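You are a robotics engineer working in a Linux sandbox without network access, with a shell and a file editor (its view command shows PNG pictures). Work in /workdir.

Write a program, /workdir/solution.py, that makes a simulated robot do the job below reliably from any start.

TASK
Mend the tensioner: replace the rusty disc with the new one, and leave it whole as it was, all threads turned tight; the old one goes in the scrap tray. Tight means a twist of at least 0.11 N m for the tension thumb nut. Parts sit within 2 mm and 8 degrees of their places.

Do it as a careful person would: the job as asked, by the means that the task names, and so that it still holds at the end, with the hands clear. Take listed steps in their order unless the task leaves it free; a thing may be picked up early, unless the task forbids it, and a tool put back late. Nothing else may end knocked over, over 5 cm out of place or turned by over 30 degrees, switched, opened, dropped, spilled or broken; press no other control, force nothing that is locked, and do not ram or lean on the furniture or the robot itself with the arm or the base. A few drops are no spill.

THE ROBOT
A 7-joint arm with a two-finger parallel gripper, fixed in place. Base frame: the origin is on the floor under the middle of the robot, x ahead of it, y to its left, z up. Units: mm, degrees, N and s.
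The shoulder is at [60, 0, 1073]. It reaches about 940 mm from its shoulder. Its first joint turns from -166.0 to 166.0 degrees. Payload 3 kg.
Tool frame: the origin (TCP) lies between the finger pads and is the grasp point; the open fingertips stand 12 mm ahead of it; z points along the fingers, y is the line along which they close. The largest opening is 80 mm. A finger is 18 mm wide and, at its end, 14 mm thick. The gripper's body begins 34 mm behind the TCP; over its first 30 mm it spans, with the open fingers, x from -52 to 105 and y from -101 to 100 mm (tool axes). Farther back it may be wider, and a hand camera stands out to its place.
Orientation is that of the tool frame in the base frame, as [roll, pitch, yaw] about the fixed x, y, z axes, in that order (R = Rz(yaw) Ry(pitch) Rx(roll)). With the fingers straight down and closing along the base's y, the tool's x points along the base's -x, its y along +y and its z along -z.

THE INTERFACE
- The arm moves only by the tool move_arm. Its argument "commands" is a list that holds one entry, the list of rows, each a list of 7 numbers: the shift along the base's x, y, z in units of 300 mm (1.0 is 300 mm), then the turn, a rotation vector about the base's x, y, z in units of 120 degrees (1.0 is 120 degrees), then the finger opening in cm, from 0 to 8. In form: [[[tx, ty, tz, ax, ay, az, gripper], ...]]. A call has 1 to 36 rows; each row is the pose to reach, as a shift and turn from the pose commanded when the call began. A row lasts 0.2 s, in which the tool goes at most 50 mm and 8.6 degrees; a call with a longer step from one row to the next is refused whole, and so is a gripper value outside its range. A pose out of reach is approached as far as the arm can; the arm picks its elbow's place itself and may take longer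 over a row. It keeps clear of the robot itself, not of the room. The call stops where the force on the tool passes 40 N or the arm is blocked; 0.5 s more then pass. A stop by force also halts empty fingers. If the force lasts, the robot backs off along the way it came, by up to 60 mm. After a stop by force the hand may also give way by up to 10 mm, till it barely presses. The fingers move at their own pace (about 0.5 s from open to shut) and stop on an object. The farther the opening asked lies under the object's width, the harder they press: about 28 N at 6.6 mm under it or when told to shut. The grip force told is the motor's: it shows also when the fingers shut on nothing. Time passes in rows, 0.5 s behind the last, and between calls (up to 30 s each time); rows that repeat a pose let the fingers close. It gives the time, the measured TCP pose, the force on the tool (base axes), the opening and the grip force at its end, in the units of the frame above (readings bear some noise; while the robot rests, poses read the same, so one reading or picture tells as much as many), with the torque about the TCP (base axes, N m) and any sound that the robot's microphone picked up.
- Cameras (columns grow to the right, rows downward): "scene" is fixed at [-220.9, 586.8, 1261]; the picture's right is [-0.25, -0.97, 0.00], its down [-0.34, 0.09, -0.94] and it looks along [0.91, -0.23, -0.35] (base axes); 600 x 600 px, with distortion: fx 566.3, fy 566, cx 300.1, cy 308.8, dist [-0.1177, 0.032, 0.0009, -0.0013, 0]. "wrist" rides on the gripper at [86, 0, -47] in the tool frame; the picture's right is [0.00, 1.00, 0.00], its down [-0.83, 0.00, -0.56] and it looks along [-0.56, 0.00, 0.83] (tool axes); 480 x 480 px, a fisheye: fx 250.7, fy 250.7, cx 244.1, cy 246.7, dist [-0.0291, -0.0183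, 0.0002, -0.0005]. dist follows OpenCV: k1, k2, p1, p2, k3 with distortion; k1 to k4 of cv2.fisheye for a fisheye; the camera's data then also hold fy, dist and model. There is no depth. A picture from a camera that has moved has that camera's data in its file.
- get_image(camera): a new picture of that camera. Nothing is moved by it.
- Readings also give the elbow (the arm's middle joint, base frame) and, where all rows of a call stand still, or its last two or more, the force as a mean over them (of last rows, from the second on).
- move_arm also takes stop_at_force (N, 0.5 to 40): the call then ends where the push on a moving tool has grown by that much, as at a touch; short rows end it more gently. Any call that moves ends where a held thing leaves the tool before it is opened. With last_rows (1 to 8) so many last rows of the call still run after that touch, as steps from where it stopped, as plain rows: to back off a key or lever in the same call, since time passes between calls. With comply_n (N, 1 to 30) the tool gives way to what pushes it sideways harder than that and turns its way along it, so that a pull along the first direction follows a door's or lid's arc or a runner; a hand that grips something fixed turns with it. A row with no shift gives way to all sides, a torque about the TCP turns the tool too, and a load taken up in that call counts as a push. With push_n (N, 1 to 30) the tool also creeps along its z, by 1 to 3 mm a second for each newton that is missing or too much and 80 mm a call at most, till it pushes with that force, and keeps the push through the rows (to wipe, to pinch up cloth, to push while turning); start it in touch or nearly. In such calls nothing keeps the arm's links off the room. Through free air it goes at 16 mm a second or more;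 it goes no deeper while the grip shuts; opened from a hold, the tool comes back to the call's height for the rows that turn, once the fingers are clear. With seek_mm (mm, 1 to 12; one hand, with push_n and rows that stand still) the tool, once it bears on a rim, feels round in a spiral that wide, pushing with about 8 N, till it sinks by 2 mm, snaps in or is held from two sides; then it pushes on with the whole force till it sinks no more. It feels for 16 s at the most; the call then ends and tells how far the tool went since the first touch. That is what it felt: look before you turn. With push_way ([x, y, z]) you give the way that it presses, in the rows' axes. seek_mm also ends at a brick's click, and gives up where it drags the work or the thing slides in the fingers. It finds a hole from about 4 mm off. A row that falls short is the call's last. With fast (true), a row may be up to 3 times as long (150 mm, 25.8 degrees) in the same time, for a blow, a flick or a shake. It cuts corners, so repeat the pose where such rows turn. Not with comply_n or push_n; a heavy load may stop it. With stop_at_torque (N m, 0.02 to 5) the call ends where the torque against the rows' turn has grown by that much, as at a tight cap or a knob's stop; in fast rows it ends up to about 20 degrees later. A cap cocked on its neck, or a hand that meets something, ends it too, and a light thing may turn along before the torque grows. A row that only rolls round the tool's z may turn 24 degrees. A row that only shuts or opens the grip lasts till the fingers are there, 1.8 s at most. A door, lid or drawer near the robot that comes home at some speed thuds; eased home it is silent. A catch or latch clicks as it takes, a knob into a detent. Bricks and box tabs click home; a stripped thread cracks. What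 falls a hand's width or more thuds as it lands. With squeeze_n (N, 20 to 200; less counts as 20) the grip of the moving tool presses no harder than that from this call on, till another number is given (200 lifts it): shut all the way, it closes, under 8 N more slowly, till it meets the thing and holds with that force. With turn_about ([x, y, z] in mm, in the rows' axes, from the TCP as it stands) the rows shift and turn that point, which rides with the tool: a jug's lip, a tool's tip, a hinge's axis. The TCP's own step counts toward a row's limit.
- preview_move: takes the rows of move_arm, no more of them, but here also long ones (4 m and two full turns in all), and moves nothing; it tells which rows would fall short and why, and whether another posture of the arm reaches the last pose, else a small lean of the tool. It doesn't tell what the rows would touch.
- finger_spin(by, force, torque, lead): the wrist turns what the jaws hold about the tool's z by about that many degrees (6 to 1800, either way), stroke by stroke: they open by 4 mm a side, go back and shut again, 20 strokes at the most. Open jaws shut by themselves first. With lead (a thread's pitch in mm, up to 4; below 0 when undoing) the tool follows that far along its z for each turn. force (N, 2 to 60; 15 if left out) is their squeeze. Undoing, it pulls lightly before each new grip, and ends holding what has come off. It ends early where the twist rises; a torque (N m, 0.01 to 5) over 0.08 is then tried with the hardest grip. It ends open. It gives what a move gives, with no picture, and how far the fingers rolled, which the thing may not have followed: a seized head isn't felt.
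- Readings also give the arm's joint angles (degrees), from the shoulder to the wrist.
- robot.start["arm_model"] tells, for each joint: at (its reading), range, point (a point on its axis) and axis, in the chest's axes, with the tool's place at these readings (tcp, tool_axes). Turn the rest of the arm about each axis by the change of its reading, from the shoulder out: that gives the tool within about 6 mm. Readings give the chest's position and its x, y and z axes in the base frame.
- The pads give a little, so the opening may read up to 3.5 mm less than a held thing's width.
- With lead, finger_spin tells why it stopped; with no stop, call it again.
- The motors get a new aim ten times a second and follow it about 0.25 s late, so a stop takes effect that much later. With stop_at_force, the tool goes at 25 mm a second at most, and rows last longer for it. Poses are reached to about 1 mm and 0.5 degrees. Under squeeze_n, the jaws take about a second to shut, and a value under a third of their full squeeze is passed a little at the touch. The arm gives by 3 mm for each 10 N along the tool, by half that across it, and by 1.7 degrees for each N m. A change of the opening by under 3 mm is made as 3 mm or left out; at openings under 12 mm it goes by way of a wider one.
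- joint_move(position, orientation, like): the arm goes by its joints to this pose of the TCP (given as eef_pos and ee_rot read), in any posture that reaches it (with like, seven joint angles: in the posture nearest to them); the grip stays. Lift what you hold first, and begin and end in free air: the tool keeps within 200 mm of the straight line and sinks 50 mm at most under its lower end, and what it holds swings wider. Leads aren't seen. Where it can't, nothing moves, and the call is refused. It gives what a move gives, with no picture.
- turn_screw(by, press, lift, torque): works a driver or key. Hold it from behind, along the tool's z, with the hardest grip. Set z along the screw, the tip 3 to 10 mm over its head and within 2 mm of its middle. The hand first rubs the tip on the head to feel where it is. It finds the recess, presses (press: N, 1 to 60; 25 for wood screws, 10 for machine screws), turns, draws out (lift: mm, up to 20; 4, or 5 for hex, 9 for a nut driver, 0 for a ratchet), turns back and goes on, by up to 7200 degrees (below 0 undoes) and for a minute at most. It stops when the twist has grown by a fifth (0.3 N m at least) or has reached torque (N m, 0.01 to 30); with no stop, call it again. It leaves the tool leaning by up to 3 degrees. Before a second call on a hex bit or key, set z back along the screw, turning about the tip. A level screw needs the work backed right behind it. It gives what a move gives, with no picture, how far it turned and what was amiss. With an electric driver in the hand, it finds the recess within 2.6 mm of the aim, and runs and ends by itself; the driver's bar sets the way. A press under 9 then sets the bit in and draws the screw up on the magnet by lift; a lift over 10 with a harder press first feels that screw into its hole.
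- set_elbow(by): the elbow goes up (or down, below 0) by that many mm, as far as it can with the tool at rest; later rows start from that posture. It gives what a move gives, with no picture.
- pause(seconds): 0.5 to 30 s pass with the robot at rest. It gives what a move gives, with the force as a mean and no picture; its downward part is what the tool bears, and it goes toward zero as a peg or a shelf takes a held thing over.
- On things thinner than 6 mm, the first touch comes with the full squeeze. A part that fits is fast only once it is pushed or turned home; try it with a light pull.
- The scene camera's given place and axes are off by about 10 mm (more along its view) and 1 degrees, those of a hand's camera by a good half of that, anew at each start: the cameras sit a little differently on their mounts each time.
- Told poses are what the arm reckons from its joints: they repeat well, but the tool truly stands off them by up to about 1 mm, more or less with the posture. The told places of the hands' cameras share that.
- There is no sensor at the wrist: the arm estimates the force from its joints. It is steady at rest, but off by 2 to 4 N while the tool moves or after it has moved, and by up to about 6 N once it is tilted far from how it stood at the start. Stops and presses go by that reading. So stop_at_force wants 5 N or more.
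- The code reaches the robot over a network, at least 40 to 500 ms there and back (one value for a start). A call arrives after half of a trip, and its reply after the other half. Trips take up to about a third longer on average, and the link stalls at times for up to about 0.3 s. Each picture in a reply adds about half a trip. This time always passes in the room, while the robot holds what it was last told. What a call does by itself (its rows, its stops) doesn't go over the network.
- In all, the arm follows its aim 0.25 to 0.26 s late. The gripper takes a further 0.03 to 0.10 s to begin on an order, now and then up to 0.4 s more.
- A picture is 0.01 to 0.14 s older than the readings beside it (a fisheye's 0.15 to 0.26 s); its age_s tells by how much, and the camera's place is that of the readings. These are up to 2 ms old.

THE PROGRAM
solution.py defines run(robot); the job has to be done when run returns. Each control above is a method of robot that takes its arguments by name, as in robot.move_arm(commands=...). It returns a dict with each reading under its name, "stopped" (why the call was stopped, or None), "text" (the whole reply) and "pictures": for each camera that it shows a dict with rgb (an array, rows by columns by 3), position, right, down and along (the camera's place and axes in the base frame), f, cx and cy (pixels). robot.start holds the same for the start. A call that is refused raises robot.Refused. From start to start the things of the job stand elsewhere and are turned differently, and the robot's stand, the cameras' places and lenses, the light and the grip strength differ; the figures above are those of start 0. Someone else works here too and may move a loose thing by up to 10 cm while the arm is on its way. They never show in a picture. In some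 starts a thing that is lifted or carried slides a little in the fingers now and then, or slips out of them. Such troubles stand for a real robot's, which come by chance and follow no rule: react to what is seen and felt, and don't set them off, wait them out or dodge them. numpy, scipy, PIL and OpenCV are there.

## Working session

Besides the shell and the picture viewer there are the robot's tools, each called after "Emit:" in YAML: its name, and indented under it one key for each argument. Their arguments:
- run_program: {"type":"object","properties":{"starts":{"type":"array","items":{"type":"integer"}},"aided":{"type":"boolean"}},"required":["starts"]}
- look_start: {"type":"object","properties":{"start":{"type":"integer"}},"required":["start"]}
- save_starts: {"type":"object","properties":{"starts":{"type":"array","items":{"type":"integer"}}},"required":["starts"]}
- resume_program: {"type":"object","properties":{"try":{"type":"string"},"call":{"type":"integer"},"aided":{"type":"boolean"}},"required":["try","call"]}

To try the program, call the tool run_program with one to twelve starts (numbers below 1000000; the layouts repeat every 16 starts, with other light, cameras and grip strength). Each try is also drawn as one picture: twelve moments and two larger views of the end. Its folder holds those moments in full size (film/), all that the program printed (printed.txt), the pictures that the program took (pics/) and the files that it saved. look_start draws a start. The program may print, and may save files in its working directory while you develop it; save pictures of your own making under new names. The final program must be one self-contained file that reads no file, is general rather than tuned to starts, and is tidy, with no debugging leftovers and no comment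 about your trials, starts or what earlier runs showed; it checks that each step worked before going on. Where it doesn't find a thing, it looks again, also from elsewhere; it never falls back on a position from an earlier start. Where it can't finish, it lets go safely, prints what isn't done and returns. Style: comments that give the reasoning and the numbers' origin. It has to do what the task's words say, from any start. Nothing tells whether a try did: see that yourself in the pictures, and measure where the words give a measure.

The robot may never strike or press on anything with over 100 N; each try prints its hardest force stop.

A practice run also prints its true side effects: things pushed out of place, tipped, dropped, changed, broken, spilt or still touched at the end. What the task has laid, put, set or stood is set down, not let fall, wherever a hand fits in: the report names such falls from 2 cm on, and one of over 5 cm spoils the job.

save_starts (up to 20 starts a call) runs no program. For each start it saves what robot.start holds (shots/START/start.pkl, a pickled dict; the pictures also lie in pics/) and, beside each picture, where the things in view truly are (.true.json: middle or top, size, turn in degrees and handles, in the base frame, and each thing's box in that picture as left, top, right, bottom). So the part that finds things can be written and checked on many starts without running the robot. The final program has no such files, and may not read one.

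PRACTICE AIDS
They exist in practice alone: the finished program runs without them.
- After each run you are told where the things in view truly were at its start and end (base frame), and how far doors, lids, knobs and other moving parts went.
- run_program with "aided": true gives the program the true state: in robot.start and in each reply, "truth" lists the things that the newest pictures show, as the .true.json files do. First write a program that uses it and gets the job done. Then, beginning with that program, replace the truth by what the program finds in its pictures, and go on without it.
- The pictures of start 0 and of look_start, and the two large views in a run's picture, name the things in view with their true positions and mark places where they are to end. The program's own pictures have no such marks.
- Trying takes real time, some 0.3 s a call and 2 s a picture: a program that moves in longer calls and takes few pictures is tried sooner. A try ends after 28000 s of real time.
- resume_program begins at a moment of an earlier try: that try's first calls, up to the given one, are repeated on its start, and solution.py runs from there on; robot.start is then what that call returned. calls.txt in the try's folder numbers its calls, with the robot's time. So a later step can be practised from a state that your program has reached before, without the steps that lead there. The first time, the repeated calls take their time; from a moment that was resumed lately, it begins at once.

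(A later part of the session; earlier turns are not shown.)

```bash
cd /workdir; sed -n 420,720p dev/core.py
```

```text
    def turn_to(self, yaw):
        """The turn to this yaw that the last joint has room for."""
        turn = wrapped(yaw - self.yaw)
        joint = self.reply['joint angles'][6] - turn
        low, high = self.wrist_range
        return turn + 360 * (joint > high) - 360 * (joint < low)

    def move(self, *way, yaw=None, step=None, guarded=False):
        """Go through the points of `way`, fingers down, turning to `yaw`.  Tells whether it got to the end."""
        step = step or (20 if self.held else 35)        # mm a row; a part that slips at speed would tumble away
        points = [self.aim]
        for target in way:
            count = int(np.ceil(np.linalg.norm(target - points[-1]) / step))
            # The arm lags by a row, so a repeated row keeps it from cutting the corner.
            points += list(np.linspace(points[-1], target, count + 1)[1:]) + [target] * (not guarded)
        points = [self.aim] + [within_reach(point) for point in points[1:]]
        yaw_now = self.yaw if yaw is None else yaw - self.turn_to(yaw)
        turn = 0 if yaw is None else yaw - yaw_now
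        count = max(len(points) - 1, int(np.ceil(abs(turn) / 7)), 1)
        shares = np.arange(1, count + 1) / count
        stations = np.stack([np.interp(shares, np.linspace(0, 1, len(points)), c) for c in np.transpose(points)], -1)
        # A call takes 36 rows, and its rotation vectors must stay under half a turn.
        for rows in np.array_split(np.arange(count), max(np.ceil(count / 36), np.ceil(abs(turn) / 172))):
            facings = [pointing_down(yaw_now + turn * share) for share in shares[rows]]
            turns = [(facing * self.facing.inv()).as_rotvec(degrees=True) for facing in facings]
            reply = self.send(np.c_[(stations[rows] - self.aim) / 300, np.array(turns) / 120],
                              **({'stop_at_force': TOUCH} if guarded else {}))
            self.aim, self.facing = stations[rows[-1]], facings[-1]
            if not self.note(reply, tracked=True):
                return False
        return True

    def go(self, *way, **options):
        """A move through free air."""
        if not self.move(*way, **options):
            raise Blocked("the arm can't get through")

    def feel_down(self, target, step, expected=-np.inf):
        """Go down till something is touched.  The force is noisy, so a touch above `expected` must repeat itself."""
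        last = np.inf
        while not self.move(target, step=step, guarded=True) and expected < self.position[2] < last - 1:
            last, step = self.position[2], min(step, 2)

    def open(self, opening):
        self.held, self.opening = None, min(opening, 80)
        # Any squeeze_n makes the jaws close gently; this one is above their full force.
        self.note(self.send(np.zeros((3, 6)), squeeze_n=60), tracked=True)

    def squeeze_for(self, part):
        """7 mm under the width gives the full force, yet the jaws can't clamp the post if the part slips out."""
        return max(part.width - 7, 12.2)

    def grip(self, part):
        """Close on a part; tells whether the width is the part's."""
        self.open(self.squeeze_for(part))
        if abs(self.width - part.width) < 1.8:
            self.held = part
        return self.held is part

    def seek(self):
        """Feel round for a hole and push home."""
        self.note(self.send(np.zeros((3, 6)), push_n=5, seek_mm=4))

    def spin(self, by, **options):
        """Turn the nut; returns how far the fingers rolled."""
        self.held = None
        self.note(self.robot.finger_spin(by=by, lead=PITCH * np.sign(by), **options))
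        self.opening = self.width
        return abs(self.reply['fingers rolled'])

    def picture(self):
        self.robot.pause(seconds=0.5)       # a picture is up to 0.26 s old, and must show the arm at rest
        return self.robot.get_image(camera='wrist')['pictures']['wrist']


# ---------------------------------------------------------------- the job

class Job:
    def __init__(self, robot):
        self.robot = robot
        self.arm = Arm(robot)
        self.wood, self.mount = WOOD_TONE, np.zeros(6)
        self.block = self.tray = None   # poses; the block's z is the bench's
        self.yaw = None                 # the hand's: square to the block, the camera towards the robot
        self.plan = self.to_clutter = self.to_tall = None
        self.lies = {}                  # where each part that is off the post was last seen
        self.bumps = []                 # where fingertips have met something that isn't on the map
        self.nut_foot = NUT.seat
        self.hang = FINGERTIP           # from the TCP down to the held part's foot

    def steps(self):
        yield 'find the tensioner', self.find_tensioner
        yield 'find the new disc and the scrap tray', self.find_supplies
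        for part in NUT, SPRING, WASHER, DISC:
            yield f'take off the {part.name}', lambda part=part: self.bring(part, self.set_aside)
        yield 'lay the rusty disc in the scrap tray', self.scrap
        for part in NEW, DISC, WASHER, SPRING:
            yield f'fit the {part.name}', lambda part=part: self.bring(part, self.thread_on)
        yield 'screw the thumb nut on tight', self.screw_on

    # -- looking

    def look(self):
        return View(self.arm.picture(), self.wood, self.mount)

    def over(self, spot, height):
        return np.r_[spot[:2], self.block[2] + height]

    def ahead(self, along, left):
        """A shift in the hand's working directions: away from the robot, and to its left."""
        return spun(np.array([-along, -left, 0.0]), self.yaw)

    def rise(self, height):
        self.arm.go(np.r_[self.arm.aim[:2], max(height, self.arm.aim[2])])

    def look_down_on(self, spot, yaw):
        """A picture from above everything.  The camera leans forward, so the hand stands 60 mm short."""
        height = BENCH + SURVEY
        self.rise(height)
        self.arm.go(np.r_[spot[:2], height] + spun(np.array([60.0, 0, 0]), yaw), yaw=yaw)
        return self.look()

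    def come_down(self):
        """From above everything to cruising height, over the post, where there is room for the hand."""
        self.arm.go(self.over(self.block, SURVEY), self.over(self.block, CRUISE))

    def sight_block(self):
        """Find the block roughly: where the first pictures suggest, else all along the arm's reach."""
        views = [View(picture) for picture in self.robot.start['pictures'].values()]
        floor_plan = np.r_[SHOULDER[:2], BENCH]
        spots = [pose for view in views for pose in find_box(view, BLOCK, floor_plan, 900)
                 if 300 < apart(pose, SHOULDER) < 900]
        spots += [floor_plan + spun(np.array([650.0, 0, 0]), bearing) for bearing in (0, 35, 70, 100, -35, -70)]
        for spot in spots:
            yaw = 180 + np.degrees(np.arctan2(*(spot[:3] - SHOULDER)[1::-1]))
            view = self.look_down_on(spot, yaw)
            pose = sight_box(view, TENSIONER, np.r_[spot[:2], BENCH], any_height=True)
            if pose is not None:
                bearing = 180 + np.degrees(np.arctan2(*(pose[:3] - SHOULDER)[1::-1]))
                self.yaw = bearing + wrapped(pose[3] - bearing, 90)
                around = view.read(view.project(turned((70, 0), (85, 0), (100, 0)) + pose[:3]))[:, :2]
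                wood = around[np.linalg.norm(around, axis=1) < 0.2]
                self.wood = self.wood + (np.median(wood, axis=0) if len(wood) else 0)
                self.block = np.r_[pose[:2], BENCH, pose[3]]
                return View(view.camera, self.wood)
        raise Stuck('no tensioner in sight')

    def calibrate(self):
        """Fit the camera's mount on block and nut: turns about the post fix its axis, shifts the camera's aim."""
        self.mount = np.zeros(6)
        views, sightings = [self.sight_block()], []
        for left, height, turn in ((0, 210, 0), (0, 210, 170), (0, CRUISE, 170), (0, CRUISE, 85),
                                   (0, CRUISE, -85), (70, 200, 0), (0, CRUISE, 0)):
            self.arm.go(self.over(self.block, height) + self.ahead(0, left), yaw=self.yaw + turn)
            views.append(self.look())
            sightings.append(sight_box(views[-1], [BLOCK], self.block, any_height=True, yaw=self.block[3]))
            if sightings[-1] is None:
                return False
            if len(sightings) > 1:
                self.block, mount = rough_mount(views[1:], sightings)
        self.block, mount, match = fit(views, [BLOCK], self.block, [1, 1, 0, 1], mount, (12, 6, 3))
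        if match < 0.4:
            return False        # the views disagree: the block has been moved meanwhile
        # Pictures can't tell a high bench from a low camera, but a touch can.
        self.block[2] = self.touch_nut() - NUT_TOP
        self.block, self.mount, match = fit(views, TENSIONER, self.block, [1, 1, 0, 1], mount, (6, 4, 2.5))
        return match > 0.3 and abs(self.block[2] - BENCH) < 10

    def find_tensioner(self):
        if not any(self.calibrate() for _ in range(TRIES)):
            raise Stuck("the pictures don't agree on the tensioner's place")

    def touch_nut(self):
        """The height of the nut's top, felt with the shut fingertips."""
        self.arm.open(0)
        self.arm.go(self.over(self.block, NUT_TOP + FINGERTIP + 12))
        self.arm.feel_down(self.over(self.block, NUT_TOP + FINGERTIP - 14), 1.5)
        top = self.arm.position[2] - FINGERTIP
        self.rise(self.block[2] + CRUISE)
        self.arm.open(NUT.width + 15)
        return top

    def refit(self, view, shape, pose):
        """The block's or the tray's pose in a new view: near the last one, or wherever else it shows."""
        if pose is not None:
            near, _, match = fit([view], [shape], pose, [1, 1, 0, 1])
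            if match > 0.6:
                return near
        return sight_box(view, [shape], self.block)

    def survey(self):
        """Map the bench afresh."""
        for along, left in (0, 0), (0, 150), (0, -150):
            view = self.look_down_on(self.block[:3] + self.ahead(along, left), self.yaw)
            block, tray = self.refit(view, BLOCK, self.block), self.refit(view, TRAY, self.tray)
            if block is not None and tray is not None:
                self.block, self.tray = block, tray
                self.plan = Plan(view, block)
                self.to_clutter = self.plan.gaps(~self.plan.bare())
                self.to_tall = self.plan.gaps(self.plan.tall(tray))
                self.come_down()
                return view
        raise Stuck('the tensioner or the scrap tray is out of sight')

    def find_supplies(self):
        """Nothing is taken apart before the spare has been seen."""
        self.survey()
        self.lies[NEW] = self.block[:3]
        if self.locate(NEW) is None:
            raise Stuck('no new disc in sight')

    def hover_over_post(self):
        """Come to rest right over the post.  The block stands loose, so its place is taken anew each time."""
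        for _ in range(TRIES):
            self.travel(self.block, CRUISE)
            block = self.refit(self.look(), BLOCK, self.block)
            if block is None or apart(block, self.block) > 10:
                self.survey()
                continue
            self.block = block
            if apart(block, self.arm.position) < 4:
                return
        raise Stuck("the tensioner's place can't be fixed")

    def inspect(self, part, spot):
        """Look at a spot from two heights; returns the foot of the part if it lies there."""
        yaw = self.roomiest_yaw(part, spot)
        if apart(spot, SHOULDER) > reach_at(spot[2] + FINGERTIP) or self.room(part, spot + CRUISE * UP, yaw) < -2:
            return None
        self.travel(spot, CRUISE, yaw)
        views = [self.look()]
        pose, _, _ = fit(views, [part.shape], np.r_[spot[:3], 0], [1, 1, 0, 0], reaches=(12, 6))
        pose, _, match = fit(views, [part.shape], pose, [1, 1, 1, 0], reaches=(6, 3))
        if match < 0.5 or not -12 < pose[2] - self.block[2] < 35:
            return None
        self.arm.go(self.over(pose, NUT_TOP - PALM + 6))        # as low as the hand still passes over the post
        views.append(self.look())
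        pose, _, _ = fit(views, [part.shape], pose, [1, 1, 1, 0], reaches=(14, 7, 4, 2.5))
        # Two views give the height to 1 mm, enough to tell what the part rests on.
        levels = self.block[2] + (np.array([TRAY_FLOOR]) if self.in_tray(pose) else LEVELS)
        level = levels[np.abs(levels - pose[2]).argmin()]
        if abs(level - pose[2]) < 4:
            pose[2] = level
        pose, _, match = fit(views[1:], [part.shape], pose, [1, 1, 0, 0], reaches=(6, 2.5))
        if match < 0.65:
            return None
        if part in (DISC, NEW) and shows_hollow(views[1], pose) != (part is DISC):
            return None
        return pose[:3]

    def suspects(self, part):
        """Where the part may be: its last place, then like patches in views from high up, nearest first."""
        last = self.lies[part]
        if apart(last, self.block) > 25:
            yield last
        for along, left in (0, 0), (0, 150), (0, -150), (130, 0), (0, 300):
            view = self.look_down_on(last + self.ahead(along, left), self.yaw)
            plan = Plan(view, self.block + np.r_[8 * UP, 0], cell=1.5)
            # In the plan, the post and what it carries lie stretched out away from the camera.
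            post = [self.over(self.block, height) - view.eye for height in range(10, int(NUT_TOP), 10)]
            taken = [view.eye + ray * (plan.pose[2] - view.eye[2]) / ray[2] for ray in post]
            taken += [spot for other, spot in self.lies.items() if other is not part]
            spots = [pose for pose, _ in plan.patches(part.shape.colour, 100, 1600)
                     if min(apart(pose, other) for other in taken) > 20]
            for spot in sorted(spots, key=lambda spot: apart(spot, last)):
                spot, _, match = fit([view], [part.shape], spot, [1, 1, 0, 0], reaches=(5, 3, 2))
                if match > 0.6:
                    self.come_down()
                    yield spot[:3]
                    self.travel(self.block, CRUISE)

    def locate(self, part):
        """Find a part that is off the post, and end with the hand above it."""
        for spot in self.suspects(part):
            foot = self.inspect(part, spot)
            if foot is not None:
                self.lies[part] = foot
                return foot
        return None

    # -- planning

    def room(self, part, feet, yaw, play=PLAY):
        """The least gap between the hand and other things, with the open fingers around a part on these feet."""
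        points = feet[..., None, :3] + FINGERTIP * UP + pointing_down(yaw).apply(hand_points(part.width + play))
        from_post = apart(points, self.block)
        # Each obstacle is a column: the distance from its side, and its top.
        columns = [(self.plan.value(self.to_tall, points) / 2.5, np.inf),       # marked down, as the map is rough
                   (from_post - 17, SPRING.seat), (from_post - 10, NUT_TOP),
                   (outside(points, self.block, BLOCK_SIZE), LEVELS[-1]),
                   (np.abs(outside(points, self.tray, TRAY_INSIDE + 4)) - 2, TRAY.points[:, 2].max())]
        columns += [(apart(points, foot) - other.width / 2 - 2, foot[2] - self.block[2] + 18)
                    for other, foot in self.lies.items() if other is not part]
        columns += [(apart(points, bump) - 5, bump[2] - self.block[2]) for bump in self.bumps]
        return np.min([np.maximum(side, points[..., 2] - self.block[2] - top).min(-1) for side, top in columns], 0)

    def in_tray(self, points, margin=0.0):
        return outside(points, self.tray, TRAY_INSIDE) < -margin

    def yaws(self):
        return self.yaw + np.arange(-90, 166, 15.0)
```

```bash
cd /workdir; sed -n 720,1001p dev/core.py
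```

```text
        return self.yaw + np.arange(-90, 166, 15.0)

    def ease(self, part, feet, yaw, play=PLAY):
        """How good a yaw is: 7 mm of room are plenty, and turning far from the working yaw costs accuracy."""
        return np.minimum(self.room(part, feet, yaw, play), 7) - 0.012 * abs(yaw - self.yaw)

    def roomiest_yaw(self, part, foot):
        return max(self.yaws(), key=lambda yaw: self.ease(part, foot, yaw))

    def free_spot(self, part):
        """Bare bench near the tensioner, with room for the open fingers (37 mm) and the hand above them."""
        spots = self.plan.points[::5, ::5].reshape(-1, 3)
        gap = self.plan.value(self.to_clutter, spots)
        for other in self.lies.values():
            gap = np.minimum(gap, apart(spots, other) - 17)
        spare_reach = reach_at(self.block[2]) - apart(spots, SHOULDER)
        # Someone may push the part 10 cm, and it should still be in reach then, and clear of tall things.
        score = (10 * np.minimum(gap, 45) + np.minimum(spare_reach, 100) - apart(spots, self.block)
                 + np.minimum(self.plan.value(self.to_tall, spots), 150))
        for best in np.argsort(-score):
            if gap[best] > 30 and spare_reach[best] > 10 and self.room(part, spots[best], self.yaw) > 7:
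                return spots[best]
        raise Stuck('no free place on the bench')

    def tray_spot(self):
        """Spot and yaw with the fingers, opened a little, clear of the tray's walls, and the hand of its neighbours."""
        shifts = np.array([(x, y, TRAY_FLOOR) for x in range(-30, 31, 3) for y in range(-21, 22, 3)], float)
        spots = placed(shifts, self.tray)
        spots = spots[apart(spots, SHOULDER) < reach_at(self.block[2] + FINGERTIP)]
        if not len(spots):
            raise Stuck('the scrap tray is out of reach')
        scores = [self.ease(RUSTY, spots, yaw, 7) - 0.06 * apart(spots, self.tray) for yaw in self.yaws()]
        best_yaw, best = np.unravel_index(np.argmax(scores), np.shape(scores))
        return spots[best], self.yaws()[best_yaw]

    # -- handling

    def travel(self, spot, height, yaw=None):
        """Up, across and down.  The hand turns only over the post, where its sweep is known to be free."""
        yaw = self.yaw if yaw is None else yaw
        way = [self.over(self.arm.aim, CRUISE)] if self.arm.aim[2] < self.block[2] + CRUISE - 5 else []
        if abs(wrapped(yaw - self.arm.yaw)) > 10:
            if way or apart(self.arm.aim, self.block) > 5:
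                self.arm.go(*way, self.over(self.block, CRUISE))
            self.arm.go(self.over(self.block, CRUISE), yaw=yaw)
            way = []
        way += [self.over(spot, CRUISE)] + [self.over(spot, height)] * (height != CRUISE)
        self.arm.go(*way, yaw=yaw)

    def bring(self, part, deliver, yaw=None):
        """Take a part from wherever it is and deliver it, starting over if it gets away."""
        for _ in range(2 * TRIES):
            try:
                held = self.arm.held or (self.pick_up(part) if part in self.lies else self.take_off(part, yaw))
                if held and deliver(part):
                    return
            except Slipped:
                print(f'The {part.name} slipped out of the fingers.')
                if apart(self.arm.position, self.block) < 15:
                    self.lies.pop(part, None)       # most likely it is back on the post
                else:
                    self.lies[part] = self.over(self.arm.position, 0)
            except Blocked:
                self.survey()
        raise Stuck(f"the {part.name} can't be found right side up, or won't go where it should")

    def close_on(self, part, lowest, highest):
        """Lower the open fingers around the part, till they touch or the TCP is at `lowest`, and grip."""
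        self.arm.feel_down(lowest, 3, expected=highest)
        if self.arm.position[2] < highest:
            if self.arm.position[2] > lowest[2] + 1.5:
                self.arm.go(self.arm.position + 0.4 * UP)       # so that the fingertips don't drag
            if self.arm.grip(part):
                return True
        self.arm.open(part.width + PLAY)
        return False

    def grip_on_post(self, part):
        """With the open hand on the post's axis, grip the stack's top part; tells whether it is this one."""
        foot = self.over(self.block, self.nut_foot if part is NUT else part.seat)
        for higher in 0, 0.8:       # too deep a grip takes the wider part below
            lowest = foot + (FINGERTIP + part.bite + higher) * UP
            if self.close_on(part, lowest, lowest[2] + 2):
                self.hang = self.arm.position[2] - foot[2]
                return True
            self.arm.go(lowest + 10 * UP)
        return False

    def take_off(self, part, yaw=None):
        """Lift a part off the post."""
        self.hover_over_post()
        self.arm.open(part.width + PLAY + 3)
        if yaw is not None:
            self.travel(self.block, CRUISE, yaw)
        if not self.grip_on_post(part):
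            self.lies[part] = self.block[:3]        # not on the post, so it has fallen beside it
            return False
        if part is NUT:
            self.unscrew()
        self.arm.go(self.over(self.arm.aim, CRUISE), step=10)
        return True

    def pick_up(self, part):
        """Pick a part up from the bench, the tray or its peg."""
        self.rise(self.block[2] + 65)
        self.arm.open(part.width + PLAY)
        foot = self.locate(part)
        if foot is None:
            del self.lies[part]                     # it may have fallen onto the post
            return False
        yaw = self.roomiest_yaw(part, foot)
        if self.room(part, foot, self.arm.yaw) < min(self.room(part, foot, yaw) - 2, 3):
            self.travel(foot, CRUISE, yaw)
        # The deeper the grip, the safer: down to the ground, or on a peg's collar 5 mm below the part.
        self.arm.feel_down(foot + (FINGERTIP + 20) * UP, 5)
        if not self.close_on(part, foot + (FINGERTIP - 5) * UP, foot[2] + FINGERTIP + 3):
            tips = np.outer([1, -1], [0, (part.width + PLAY) / 2 + 7, 0]) + FINGERTIP * UP
            self.bumps += list(self.arm.position + self.arm.facing.apply(tips))
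            return False
        self.hang, self.bumps = self.arm.position[2] - foot[2], []
        del self.lies[part]
        self.arm.go(self.arm.aim + 20 * UP, step=5)     # slowly, till it is off any peg
        return True

    def set_down(self, part, spot):
        """From above a spot, lower the part till it bears and let go; tells whether it got there."""
        rest = spot + max(self.hang, FINGERTIP) * UP
        # A part that has slid in the fingers bears a few mm early; any earlier, something is in the way.
        highest = rest[2] + 9
        self.arm.go(rest + 28 * UP)
        self.arm.feel_down(rest + 9 * UP, 4)
        if self.arm.position[2] < highest + 2:
            self.arm.feel_down(rest - 5 * UP, 2, expected=rest[2] + 2)
        if self.arm.position[2] > highest:
            self.rise(self.block[2] + CRUISE)
            return False
        self.arm.open(self.arm.width + 6)
        self.lies[part] = spot
        self.arm.go(self.arm.aim + 50 * UP, step=12)
        return True

    def set_aside(self, part):
        for _ in range(TRIES):
            spot = self.free_spot(part)
            self.travel(spot, 90)
            view = self.look()
            ground = view.read(view.project(turned((8, 0), (16, 0), (24, 0)) + spot))[:, :2]
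            if np.mean(np.linalg.norm(ground, axis=1) < 0.2) > 0.9 and self.set_down(part, spot):
                return self.locate(part) is not None
            self.survey()
        raise Stuck(f'no place to set the {part.name} down')

    def scrap(self):
        self.hover_over_post()
        self.survey()
        self.bring(RUSTY, self.lay_in_tray, self.tray_spot()[1])

    def lay_in_tray(self, part):
        for _ in range(TRIES):
            spot, yaw = self.tray_spot()
            self.travel(spot, CRUISE, yaw)
            # From this close the fingers hide half of the tray's outline.
            tray, _, match = fit([self.look()], [TRAY], self.tray, [1, 1, 0, 1])
            laid = match > 0.3 and apart(tray, self.tray) < 5 and self.set_down(part, spot)
            self.travel(self.block, CRUISE)
            self.survey()
            if laid:
                foot = self.locate(part)
                return foot is not None and self.in_tray(foot, part.width / 2 - 3)
        raise Stuck(f"the {part.name} can't be laid in the tray")

    def thread_on(self, part):
        """Lower a part over the post to its seat, or the nut to the start of the thread, and let go."""
        seat = THREAD_START if part is NUT else part.seat
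        # A part that has slid in the fingers bears early, but one that rests on the post's tip earlier still.
        slack = 2.5 if part is NUT else 7.0
        yaw = self.arm.yaw          # as it was picked up, so that it goes on turned as it was
        for _ in range(2):
            self.hover_over_post()
            self.travel(self.block, CRUISE, yaw)
            # The palm stays off the post's tip, so a disc in a deep grip slides the last few mm by itself.
            home = self.over(self.block, max(seat + self.hang - 1.5, POST_TIP - PALM + 1.5))
            self.arm.go(self.over(self.block, POST_TIP + self.hang + 8))
            self.arm.move(home, step=1.7, guarded=True)
            if self.arm.position[2] > home[2] + slack + 1.5:
                self.arm.seek()
            if self.arm.position[2] < home[2] + slack + 2.5:
                return self.leave_on_post(part)
            self.arm.go(self.over(self.arm.aim, CRUISE), step=10)
        self.set_aside(part)        # it sits askew in the fingers: grip it anew
        return False

    def leave_on_post(self, part):
        """Let go, and feel whether the part sits where it belongs."""
        self.arm.open(part.width + PLAY + 3)
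        if part is NUT:
            self.nut_foot = THREAD_START
        self.arm.go(self.over(self.block, self.arm.position[2] - self.block[2] + 5))
        if not self.grip_on_post(part):
            self.lies[part] = self.block[:3]
            return False
        self.arm.open(part.width + PLAY + 3)
        if part is not NUT:
            self.arm.go(self.over(self.arm.aim, CRUISE), step=12)
        return True

    # -- the thread

    def follow_nut(self, rolled):
        """Between runs of strokes, put the open hand back on the post's axis, level with the nut."""
        self.nut_foot = np.clip(self.nut_foot + rolled / 360 * PITCH, NUT.seat, THREAD_START)
        self.arm.go(self.over(self.block, self.nut_foot + FINGERTIP + NUT.bite), step=3)

    def unscrew(self):
        """Spin the nut off and end holding it.  It has six turns; if it takes more, the fingers are slipping."""
        for run in range(8):
            rolled = self.arm.spin(-720, force=20 if run < 4 else 45)
            if self.arm.width < NUT.width + 2:
                self.nut_foot = THREAD_START
                if not self.arm.grip(NUT):
                    self.arm.open(NUT.width + 15)
                    raise Slipped
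                return
            self.follow_nut(rolled)
        raise Stuck("the thumb nut won't come off")

    def twist_borne(self):
        """Twist the nut a little further; the torque that goes as the jaws open is what the thread bore."""
        if not self.arm.grip(NUT):
            self.arm.open(NUT.width + 12)
            return 0.0
        self.arm.move(yaw=self.arm.yaw - 4)
        loaded = self.arm.reply['ft_torque'][2]
        self.arm.open(NUT.width + 12)
        return loaded - self.arm.reply['ft_torque'][2]

    def tighten(self):
        """Run the nut down till it bears 0.16 N m: the 0.11 asked, and the reading's noise."""
        for _ in range(8):
            rolled = self.arm.spin(720, force=20, torque=0.2)
            stopped = self.arm.reply['stopped']
            self.follow_nut(-rolled)
            if stopped and any(self.twist_borne() > 0.16 for _ in range(3)):
                return True
        return False

    def screw_on(self):
        for _ in range(TRIES):
            self.bring(NUT, self.thread_on)
            tight = self.tighten()
            self.rise(self.block[2] + CRUISE)
            self.hover_over_post()
            # Back at its old height, the nut is square on its thread, with every part seated under it.
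            top = self.touch_nut() - self.block[2]
            if tight and abs(top - NUT_TOP) < 1.5:
                return
            self.nut_foot = np.clip(top - NUT_TOP + NUT.seat, NUT.seat, THREAD_START)
        raise Stuck("the thumb nut won't seat tight")

    def withdraw(self):
        """Set down whatever is held, and take the hand clear."""
        try:
            if self.arm.held:
                self.set_aside(self.arm.held)
        except (Stuck, Slipped):
            pass
        if not self.arm.held:
            self.arm.open(max(self.arm.width, 45))
        self.arm.move(np.r_[self.arm.aim[:2], max(self.arm.aim[2], BENCH + 220)])


def run(robot):
    job = Job(robot)
    steps = list(job.steps())
    try:
        while steps:
            steps[0][1]()
            steps.pop(0)
        print('Done: the new disc is in, the nut is tight and the rusty disc lies in the tray.')
    except (Stuck, robot.Refused) as trouble:
        print(f'Stopped: {trouble}.  Not done: ' + '; '.join(name for name, _ in steps) + '.')
    job.withdraw()
```

```bash
cd /workdir; cat dev/wrap.py dev/x_drop.py dev/util.py dev/ed.py dev/build.sh tools/brief.sh; cp dev/core.py solution.py
```

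```text
# ================================================================ practice logging (not part of the final program)
import sys, time, traceback, functools
np.set_printoptions(precision=1, suppress=True, linewidth=220)
LOG = None
def log(*a): print(*a, file=LOG)
NAMES = {'release washer': 'washer', 'beehive spring': 'spring', 'tension thumb nut': 'nut', 'rusty disc': 'rusty', 'tensioner block': 'block', 'pegboard': 'board', 'tensioner leaflet': 'leaflet'}
PLAIN = ('clock', 'eef', 'ee_rot', 'wrist_f', 'ft_t', 'gripper_w', 'finger_f', 'joint', 'elbow', 'chest', 'mean f', 'fingers rolled', 'strokes')
class Spy:
    def __init__(s, robot):
        s.r = robot; s.start = robot.start; s.Refused = robot.Refused; s.n = 0; s.last = {}; s.pics = 0; s.reply = robot.start; s.rel = {}; s.watch(robot.start)
    def key(s, t):
        n = t['name']
        if n == 'disc':
            return 'new' if t['tilt'] > 90 else 'disc'
        if n == 'scrap tray': return 'tray' if 'centre' in t else None
        return NAMES.get(n)
    def watch(s, r):
        done = set()
        for t in r.get('truth') or []:
            k = s.key(t)
            if not k or 'centre' not in t: continue
            if k in done: k += '2'
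            done.add(k)
            c = np.array(t['centre']); rel = c - s.reply['eef_pos']
            if np.linalg.norm(rel) < 13 and s.reply['finger_force'] > 3 and k not in ('tray', 'block'):
                rel = np.r_[rel, t['tilt']]
                if k not in s.rel or np.abs(rel - s.rel[k]).max() > 1.6: log('      T inhand', k, rel); s.rel[k] = rel
            elif k not in s.last or np.linalg.norm(c - s.last[k]['centre']) > 1.8 or k in s.rel or abs(t['tilt'] - s.last[k]['tilt']) > 3:
                log('      T', k, c, 'yaw', t['yaw'], 'tilt', t['tilt']); s.rel.pop(k, None)
            s.last[k] = t
    def __getattr__(s, name):
        def call(**k):
            s.n += 1
            r = getattr(s.r, name)(**k)
            if name == 'get_image': s.pics += 1; log(f'    #{s.n} picture {s.pics}')
            else:
                s.reply = r
                o = {a: b for a, b in k.items() if a != 'commands'}
                if name != 'pause': log(f"    #{s.n} t={r['clock']} {name[:6]} {len(k['commands'][0]) if 'commands' in k else ''} {o or ''} p={r['eef_pos']} r={r['ee_rot']} w={r['gripper_width']} F={r['wrist_force']} Tz={r['ft_torque'][2]}", r.get('fingers rolled', ''), (r['stopped'] or '')[:90])
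                for l in r['text'].split('\n'):
                    if l.strip() and not l.startswith(PLAIN) and 'as much as was asked' not in l and 'camera' not in l and 'stops so far' not in l and 'picture' not in l and not (r['stopped'] and r['stopped'][:30] in l): log('      TEXT', l[:170])
            s.watch(r); return r
        return call
def short(v):
    if isinstance(v, Part): return v.name
    if isinstance(v, (Shape, View)) or callable(v): return '.'
    if isinstance(v, (tuple, list)): return '(' + ' '.join(map(short, v)) + ')'
    if isinstance(v, (float, np.floating)): return f'{v:.2f}'
    return str(v)
def traced(name, f, enter):
    @functools.wraps(f)
    def g(*a, **k):
        if enter: log('>', name, *[short(v) for v in a[1:]])
        v = f(*a, **k)
        if v is not None: log('  <', name, short(v))
        return v
    return g
for _n in 'calibrate touch_nut survey hover_over_post inspect locate bring take_off pick_up set_down set_aside lay_in_tray thread_on leave_on_post unscrew twist_borne tighten withdraw'.split():
    if hasattr(Job, _n): setattr(Job, _n, traced(_n, getattr(Job, _n), True))
for _n in 'free_spot tray_spot refit close_on'.split():
    if hasattr(Job, _n): setattr(Job, _n, traced(_n, getattr(Job, _n), False))
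fit = traced('fit', fit, False)
real_run = run
def run(robot):
    global LOG
    LOG = open('log.txt', 'w', buffering=1)
    try: real_run(Spy(robot))
    except Exception: log(traceback.format_exc()); raise
    log('cpu', time.process_time())

# ---------------------------------------------------------------- practice only: let parts slip at random
RATE = 0.012
JOB = []
_init = Job.__init__
def _keep(self, robot): _init(self, robot); JOB.append(self)
Job.__init__ = _keep
class Clumsy:
    def __init__(s, robot):
        s.r = robot; s.start = robot.start; s.Refused = robot.Refused
        s.rng = np.random.default_rng(int(robot.start['pictures']['wrist']['rgb'].sum()))
    def __getattr__(s, name): return getattr(s.r, name)
    def move_arm(s, commands, **k):
        arm = JOB[0].arm; rows = [list(r) for r in commands[0]]
        if arm.held and 'squeeze_n' not in k and 'push_n' not in k and arm.position[2] > 0:
            hits = np.flatnonzero(s.rng.random(len(rows)) < RATE * (0.15 if k else 1))
            if len(hits) and np.abs(rows[-1][:3]).max() > 0.01:
                n = hits[0]; rows = rows[:n + 2]; shut = rows[0][6]
                for r in rows[n:]: r[6] = (arm.width + 7) / 10
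                log('      DROP', arm.held.name, 'near', arm.aim + 300 * np.array(rows[n][:3]) - JOB[0].block[:3])
                s.r.move_arm(commands=[rows])
                s.r.pause(seconds=0.5)
                r = dict(s.r.move_arm(commands=[[[0] * 6 + [shut]] * 3])); r['stopped'] = 'the held thing left the tool'
                return r
        return s.r.move_arm(commands=commands, **k)
_real = real_run
def real_run(robot): _real(Clumsy(robot))
import sys; sys.path.insert(0,'dev'); sys.path.insert(0,'tools')
from core import *
import pickle,glob,time,json,re
from sheet import tile,load
np.set_printoptions(precision=2,suppress=True,linewidth=200)
def pics(d): return sorted(glob.glob(f'{d}/pics/*_wrist.png'))
def pic(f):
    p=json.load(open(f[:-4]+'.json')); p['rgb']=cv2.imread(f)[...,::-1].copy()
    for k in ('position','right','down','along'): p[k]=np.array(p[k])
    return p
def draw(v,shapes,pose,reach=3,sc=1,half=None,gamma=1):
    im=cv2.resize(v.camera['rgb'][...,::-1].copy(),None,fx=sc,fy=sc,interpolation=cv2.INTER_CUBIC); im=(255*(im/255.)**gamma).astype(np.uint8)
    for shape in shapes:
        for p in v.project(placed(v.outline(shape,pose,72),pose)): cv2.circle(im,tuple(((p+.5)*sc).astype(int)),1,(0,255,255),-1)
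        for p in v.edges(shape,pose,reach)[1]: cv2.circle(im,tuple(((p+.5)*sc).astype(int)),1,(255,0,255),-1)
    if half:
        k=(np.mean([v.project(placed(s.points,pose)).mean(0) for s in shapes],0)*sc).astype(int); im=cv2.copyMakeBorder(im,half,half,half,half,0)[k[1]:k[1]+2*half,k[0]:k[0]+2*half]
    return im[::-1,::-1].copy()
def wood_of(v,pose):
    around=v.read(v.project(turned((70,0),(85,0),(100,0))+pose[:3]))[:,:2]; return WOOD_TONE+np.median(around[np.linalg.norm(around,axis=1)<.2],0)
def calib(d):
    L=open(d+'/log.txt').read()
    m=[l for l in L.split('\n') if '< fit' in l and '0. 0. 0. 0. 0. 0.' not in l][-1]
    a=re.findall(r'\[([^\]]*)\]',m); pose=np.array(a[0].split(),float); mount=np.array(a[1].split(),float)
    v=View(pic(pics(d)[1])); return pose,mount,wood_of(v,pose)
def numbers(d,after,k=6):
    L=open(d+'/log.txt').read().split('\n'); out=[]
    for i,l in enumerate(L):
        if l.startswith(after):
            q=[int(x.split()[-1]) for x in L[i:i+k] if ' picture ' in x]; out+=q[:1]
    return out
class Ed:
    def __init__(s,f='/workdir/dev/core.py'): s.f=f; s.s=open(f).read()
    def sub(s,old,new):
        assert s.s.count(old)==1,(s.s.count(old),old); s.s=s.s.replace(old,new)
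    def between(s,a,b,new):
        assert s.s.count(a)==1,(s.s.count(a),a)
        i=s.s.index(a); j=s.s.index(b,i); s.s=s.s[:i]+new+s.s[j:]
    def save(s): open(s.f,'w').write(s.s)
#!/bin/sh
cd /workdir; cat dev/core.py dev/wrap.py $1 > solution.py; python3 -c "import solution" && echo built
#!/bin/sh
# brief.sh log [from-line] : contacts, grips, truth and decisions only
tail -n +${2:-1} $1 | grep -v "picture\|< fit\|< refit\|> hover\|> locate\|< locate\|roomiest\|> bring\|< take_off\|< set_\|< close_on True\|< pick_up True\|< thread_on True" | grep -v "move_a [0-9]*  p=.*Tz=[-0-9.]*  $" | sed -e "s/{'stop_at_force': 7.0}/G/; s/{'squeeze_n': 60}/J/; s/ move_a / /; s/ r=\[[^]]*\]//; s/: the force on the tool changed.*//; s/np.float64//; s/^ *//" | cut -c1-170
```

```bash
cd /workdir; grep -n "fit\|calibrate\|sight\|Stuck" runs/018_start22/log.txt | head -60 | cut -c1-200; cat runs/018_start22/printed.txt
```

```text
9:> calibrate
14:  < fit ([441.2 579.7 798.5 134.5] [0. 0. 0. 0. 0. 0.] 0.88)
15:  < fit ([441.1 579.6 798.5 134.5] [0. 0. 0. 0. 0. 0.] 0.88)
16:  < fit ([425.2 561.9 840.5 224.7] [0. 0. 0. 0. 0. 0.] 0.79)
17:  < fit ([425.3 562.  840.4 224.5] [0. 0. 0. 0. 0. 0.] 0.77)
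18:  < fit ([439.9 579.1 800.5 134.7] [0. 0. 0. 0. 0. 0.] 0.92)
19:  < fit ([439.9 579.1 800.5 134.6] [0. 0. 0. 0. 0. 0.] 0.92)
20:  < fit ([426.8 563.5 840.5 224.2] [0. 0. 0. 0. 0. 0.] 0.61)
21:  < fit ([426.8 563.5 840.5 224.2] [0. 0. 0. 0. 0. 0.] 0.60)
24:  < fit ([440.  578.2 800.9 134.5] [0. 0. 0. 0. 0. 0.] 0.86)
25:  < fit ([440.  578.2 800.9 134.6] [0. 0. 0. 0. 0. 0.] 0.86)
26:  < fit ([440.  578.2 800.9 134.6] [0. 0. 0. 0. 0. 0.] 0.86)
27:  < fit ([440.  578.2 800.8 134.6] [0. 0. 0. 0. 0. 0.] 0.86)
30:  < fit ([428.2 576.4 800.8 134.5] [0. 0. 0. 0. 0. 0.] 0.86)
31:  < fit ([428.2 576.4 800.8 134.4] [0. 0. 0. 0. 0. 0.] 0.86)
32:  < fit ([428.2 576.4 800.8 134.5] [0. 0. 0. 0. 0. 0.] 0.86)
33:  < fit ([428.2 576.3 800.9 134.6] [0. 0. 0. 0. 0. 0.] 0.86)
36:  < fit ([428.6 575.3 801.5 134.7] [0. 0. 0. 0. 0. 0.] 0.84)
37:  < fit ([-21687.3  -8765.2 -30780.4     66.9] [0. 0. 0. 0. 0. 0.] 0.16)
38:  < fit ([428.7 575.4 801.4 134.7] [0. 0. 0. 0. 0. 0.] 0.84)
39:  < fit ([-645037.3 -273131.3 -924360.4     -45.8] [0. 0. 0. 0. 0. 0.] 0.94)
Stopped: the arm can't get through.  Not done: find the tensioner; find the new disc and the scrap tray; take off the thumb nut; take off the spring; take off the washer; take off the good disc; lay the rusty disc in the scrap tray; fit the new disc; fit the good disc; fit the washer; fit the spring; screw the thumb nut on tight.
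```

```bash
cd /workdir; for s in 16 30 20; do echo == $s; cat runs/018_start$s/printed.txt; grep -n "DROP\|      T \|> locate\|> inspect\|< inspect\|< locate\|> bring\|> pick_up" runs/018_start$s/log.txt | tail -42 | head -30 | cut -c1-150; done
```

```text
== 16
The good disc slipped out of the fingers.
Stopped: the good disc can't be found right side up, or won't go where it should.  Not done: take off the good disc; lay the rusty disc in the scrap tray; fit the new disc; fit the good disc; fit the washer; fit the spring; screw the thumb nut on tight.
229:> locate washer
230:> inspect washer [471.4 484.6 820.7]
239:  < inspect [471.2 485.1 820.7]
240:  < locate [471.2 485.1 820.7]
242:> bring good disc .
252:      T inhand disc [ -0.7  -1.  -10.7   0. ]
258:      DROP good disc near [-176.6   -8.   123.3]
261:      T disc [365. 602. 822.] yaw -45.0 tilt 0
263:> pick_up good disc
266:> locate good disc
267:> inspect good disc [364.7 604.2 820.7]
281:> inspect good disc [365.7 601.2 828.7]
307:> inspect good disc [362.1 603.8 828.7]
316:  < inspect [365.4 602.5 820.7]
317:  < locate [365.4 602.5 820.7]
319:      T disc [323. 634. 822.] yaw -42.0 tilt 0
326:> pick_up good disc
329:> locate good disc
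330:> inspect good disc [365.4 602.5 820.7]
342:> inspect good disc [322.4 632.8 828.7]
365:> inspect good disc [321.5 634.6 828.7]
388:> inspect good disc [325.4 631.  828.7]
408:> inspect good disc [324.5 634.6 828.7]
428:> inspect good disc [318.5 636.9 828.7]
440:> inspect good disc [267.8 587.6 828.7]
451:> inspect good disc [177.  674.8 828.7]
459:> inspect good disc [586.7 616.2 828.7]
464:> inspect good disc [131.8 720.7 828.7]
489:> pick_up good disc
492:> locate good disc
== 30
The thumb nut slipped out of the fingers.
The spring slipped out of the fingers.
The washer slipped out of the fingers.
The washer slipped out of the fingers.
The good disc slipped out of the fingers.
Stopped: the good disc can't be found right side up, or won't go where it should.  Not done: take off the good disc; lay the rusty disc in the scrap tray; fit the new disc; fit the good disc; fit the washer; fit the spring; screw the thumb nut on tight.
274:      T inhand washer [ -1.7  -0.4 -11.2   0. ]
280:      DROP washer near [-120.   -34.9  140. ]
283:      T washer [503. 437. 823.] yaw -43.0 tilt 0
285:> pick_up washer
288:> locate washer
289:> inspect washer [493.4 435.4 820.9]
298:  < inspect [504.6 437.6 820.9]
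299:  < locate [504.6 437.6 820.9]
304:      T inhand washer [ -1.4  -0.7 -10.    0. ]
317:      T washer [492. 434. 823.] yaw -44.0 tilt 0
320:> locate washer
321:> inspect washer [493.4 435.2 820.9]
330:  < inspect [493.2 435.  820.9]
331:  < locate [493.2 435.  820.9]
333:> bring good disc .
343:      T inhand disc [ -0.9   0.3 -10.4   0. ]
349:      DROP good disc near [-26.7 -47.6 140.1]
353:> pick_up good disc
356:> locate good disc
357:> inspect good disc [578.  406.5 820.9]
373:> inspect good disc [573.2 413.3 828.9]
402:> inspect good disc [577.3 410.8 828.9]
423:> inspect good disc [575.4 416.8 828.9]
444:> inspect good disc [800.3 498.7 828.9]
465:> pick_up good disc
468:> locate good disc
474:> inspect good disc [574.1 415.8 828.9]
494:> inspect good disc [570.8 419.4 828.9]
515:> inspect good disc [577.4 412.4 828.9]
536:> inspect good disc [575.  417.4 828.9]
== 20
The good disc slipped out of the fingers.
The rusty disc slipped out of the fingers.
Stopped: the rusty disc can't be found right side up, or won't go where it should.  Not done: lay the rusty disc in the scrap tray; fit the new disc; fit the good disc; fit the washer; fit the spring; screw the thumb nut on tight.
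277:> inspect good disc [519.6 399.5 828. ]
287:  < inspect [520.6 402.9 820. ]
288:  < locate [520.6 402.9 820. ]
293:      T inhand disc [-0.3  0.9 -9.1  0. ]
308:      T disc [505. 379. 822.] yaw -61.0 tilt 0
311:> locate good disc
312:> inspect good disc [505.2 377.8 820. ]
321:  < inspect [505.3 378.2 820. ]
322:  < locate [505.3 378.2 820. ]
340:> bring rusty disc . 225.33
351:      T inhand rusty [ -0.4   1.2  -8.2 180. ]
357:      DROP rusty disc near [ 88.5 -78.2 140. ]
359:      T rusty [691. 314. 822.] yaw 135.0 tilt 0
361:> pick_up rusty disc
364:> locate rusty disc
365:> inspect rusty disc [679.9 413.6 820. ]
375:> inspect rusty disc [688.6 314.3 828. ]
382:> inspect rusty disc [686.1 316.3 828. ]
390:> inspect rusty disc [690.7 312.5 828. ]
398:> inspect rusty disc [689.6 315.5 828. ]
406:> inspect rusty disc [684.8 317.7 828. ]
428:> pick_up rusty disc
431:> locate rusty disc
437:> inspect rusty disc [686.1 316.3 828. ]
446:> inspect rusty disc [682.4 319.3 828. ]
453:> inspect rusty disc [688.8 313.8 828. ]
460:> inspect rusty disc [687.2 318.  828. ]
470:> inspect rusty disc [682.8 319.8 828. ]
492:> pick_up rusty disc
495:> locate rusty disc
```

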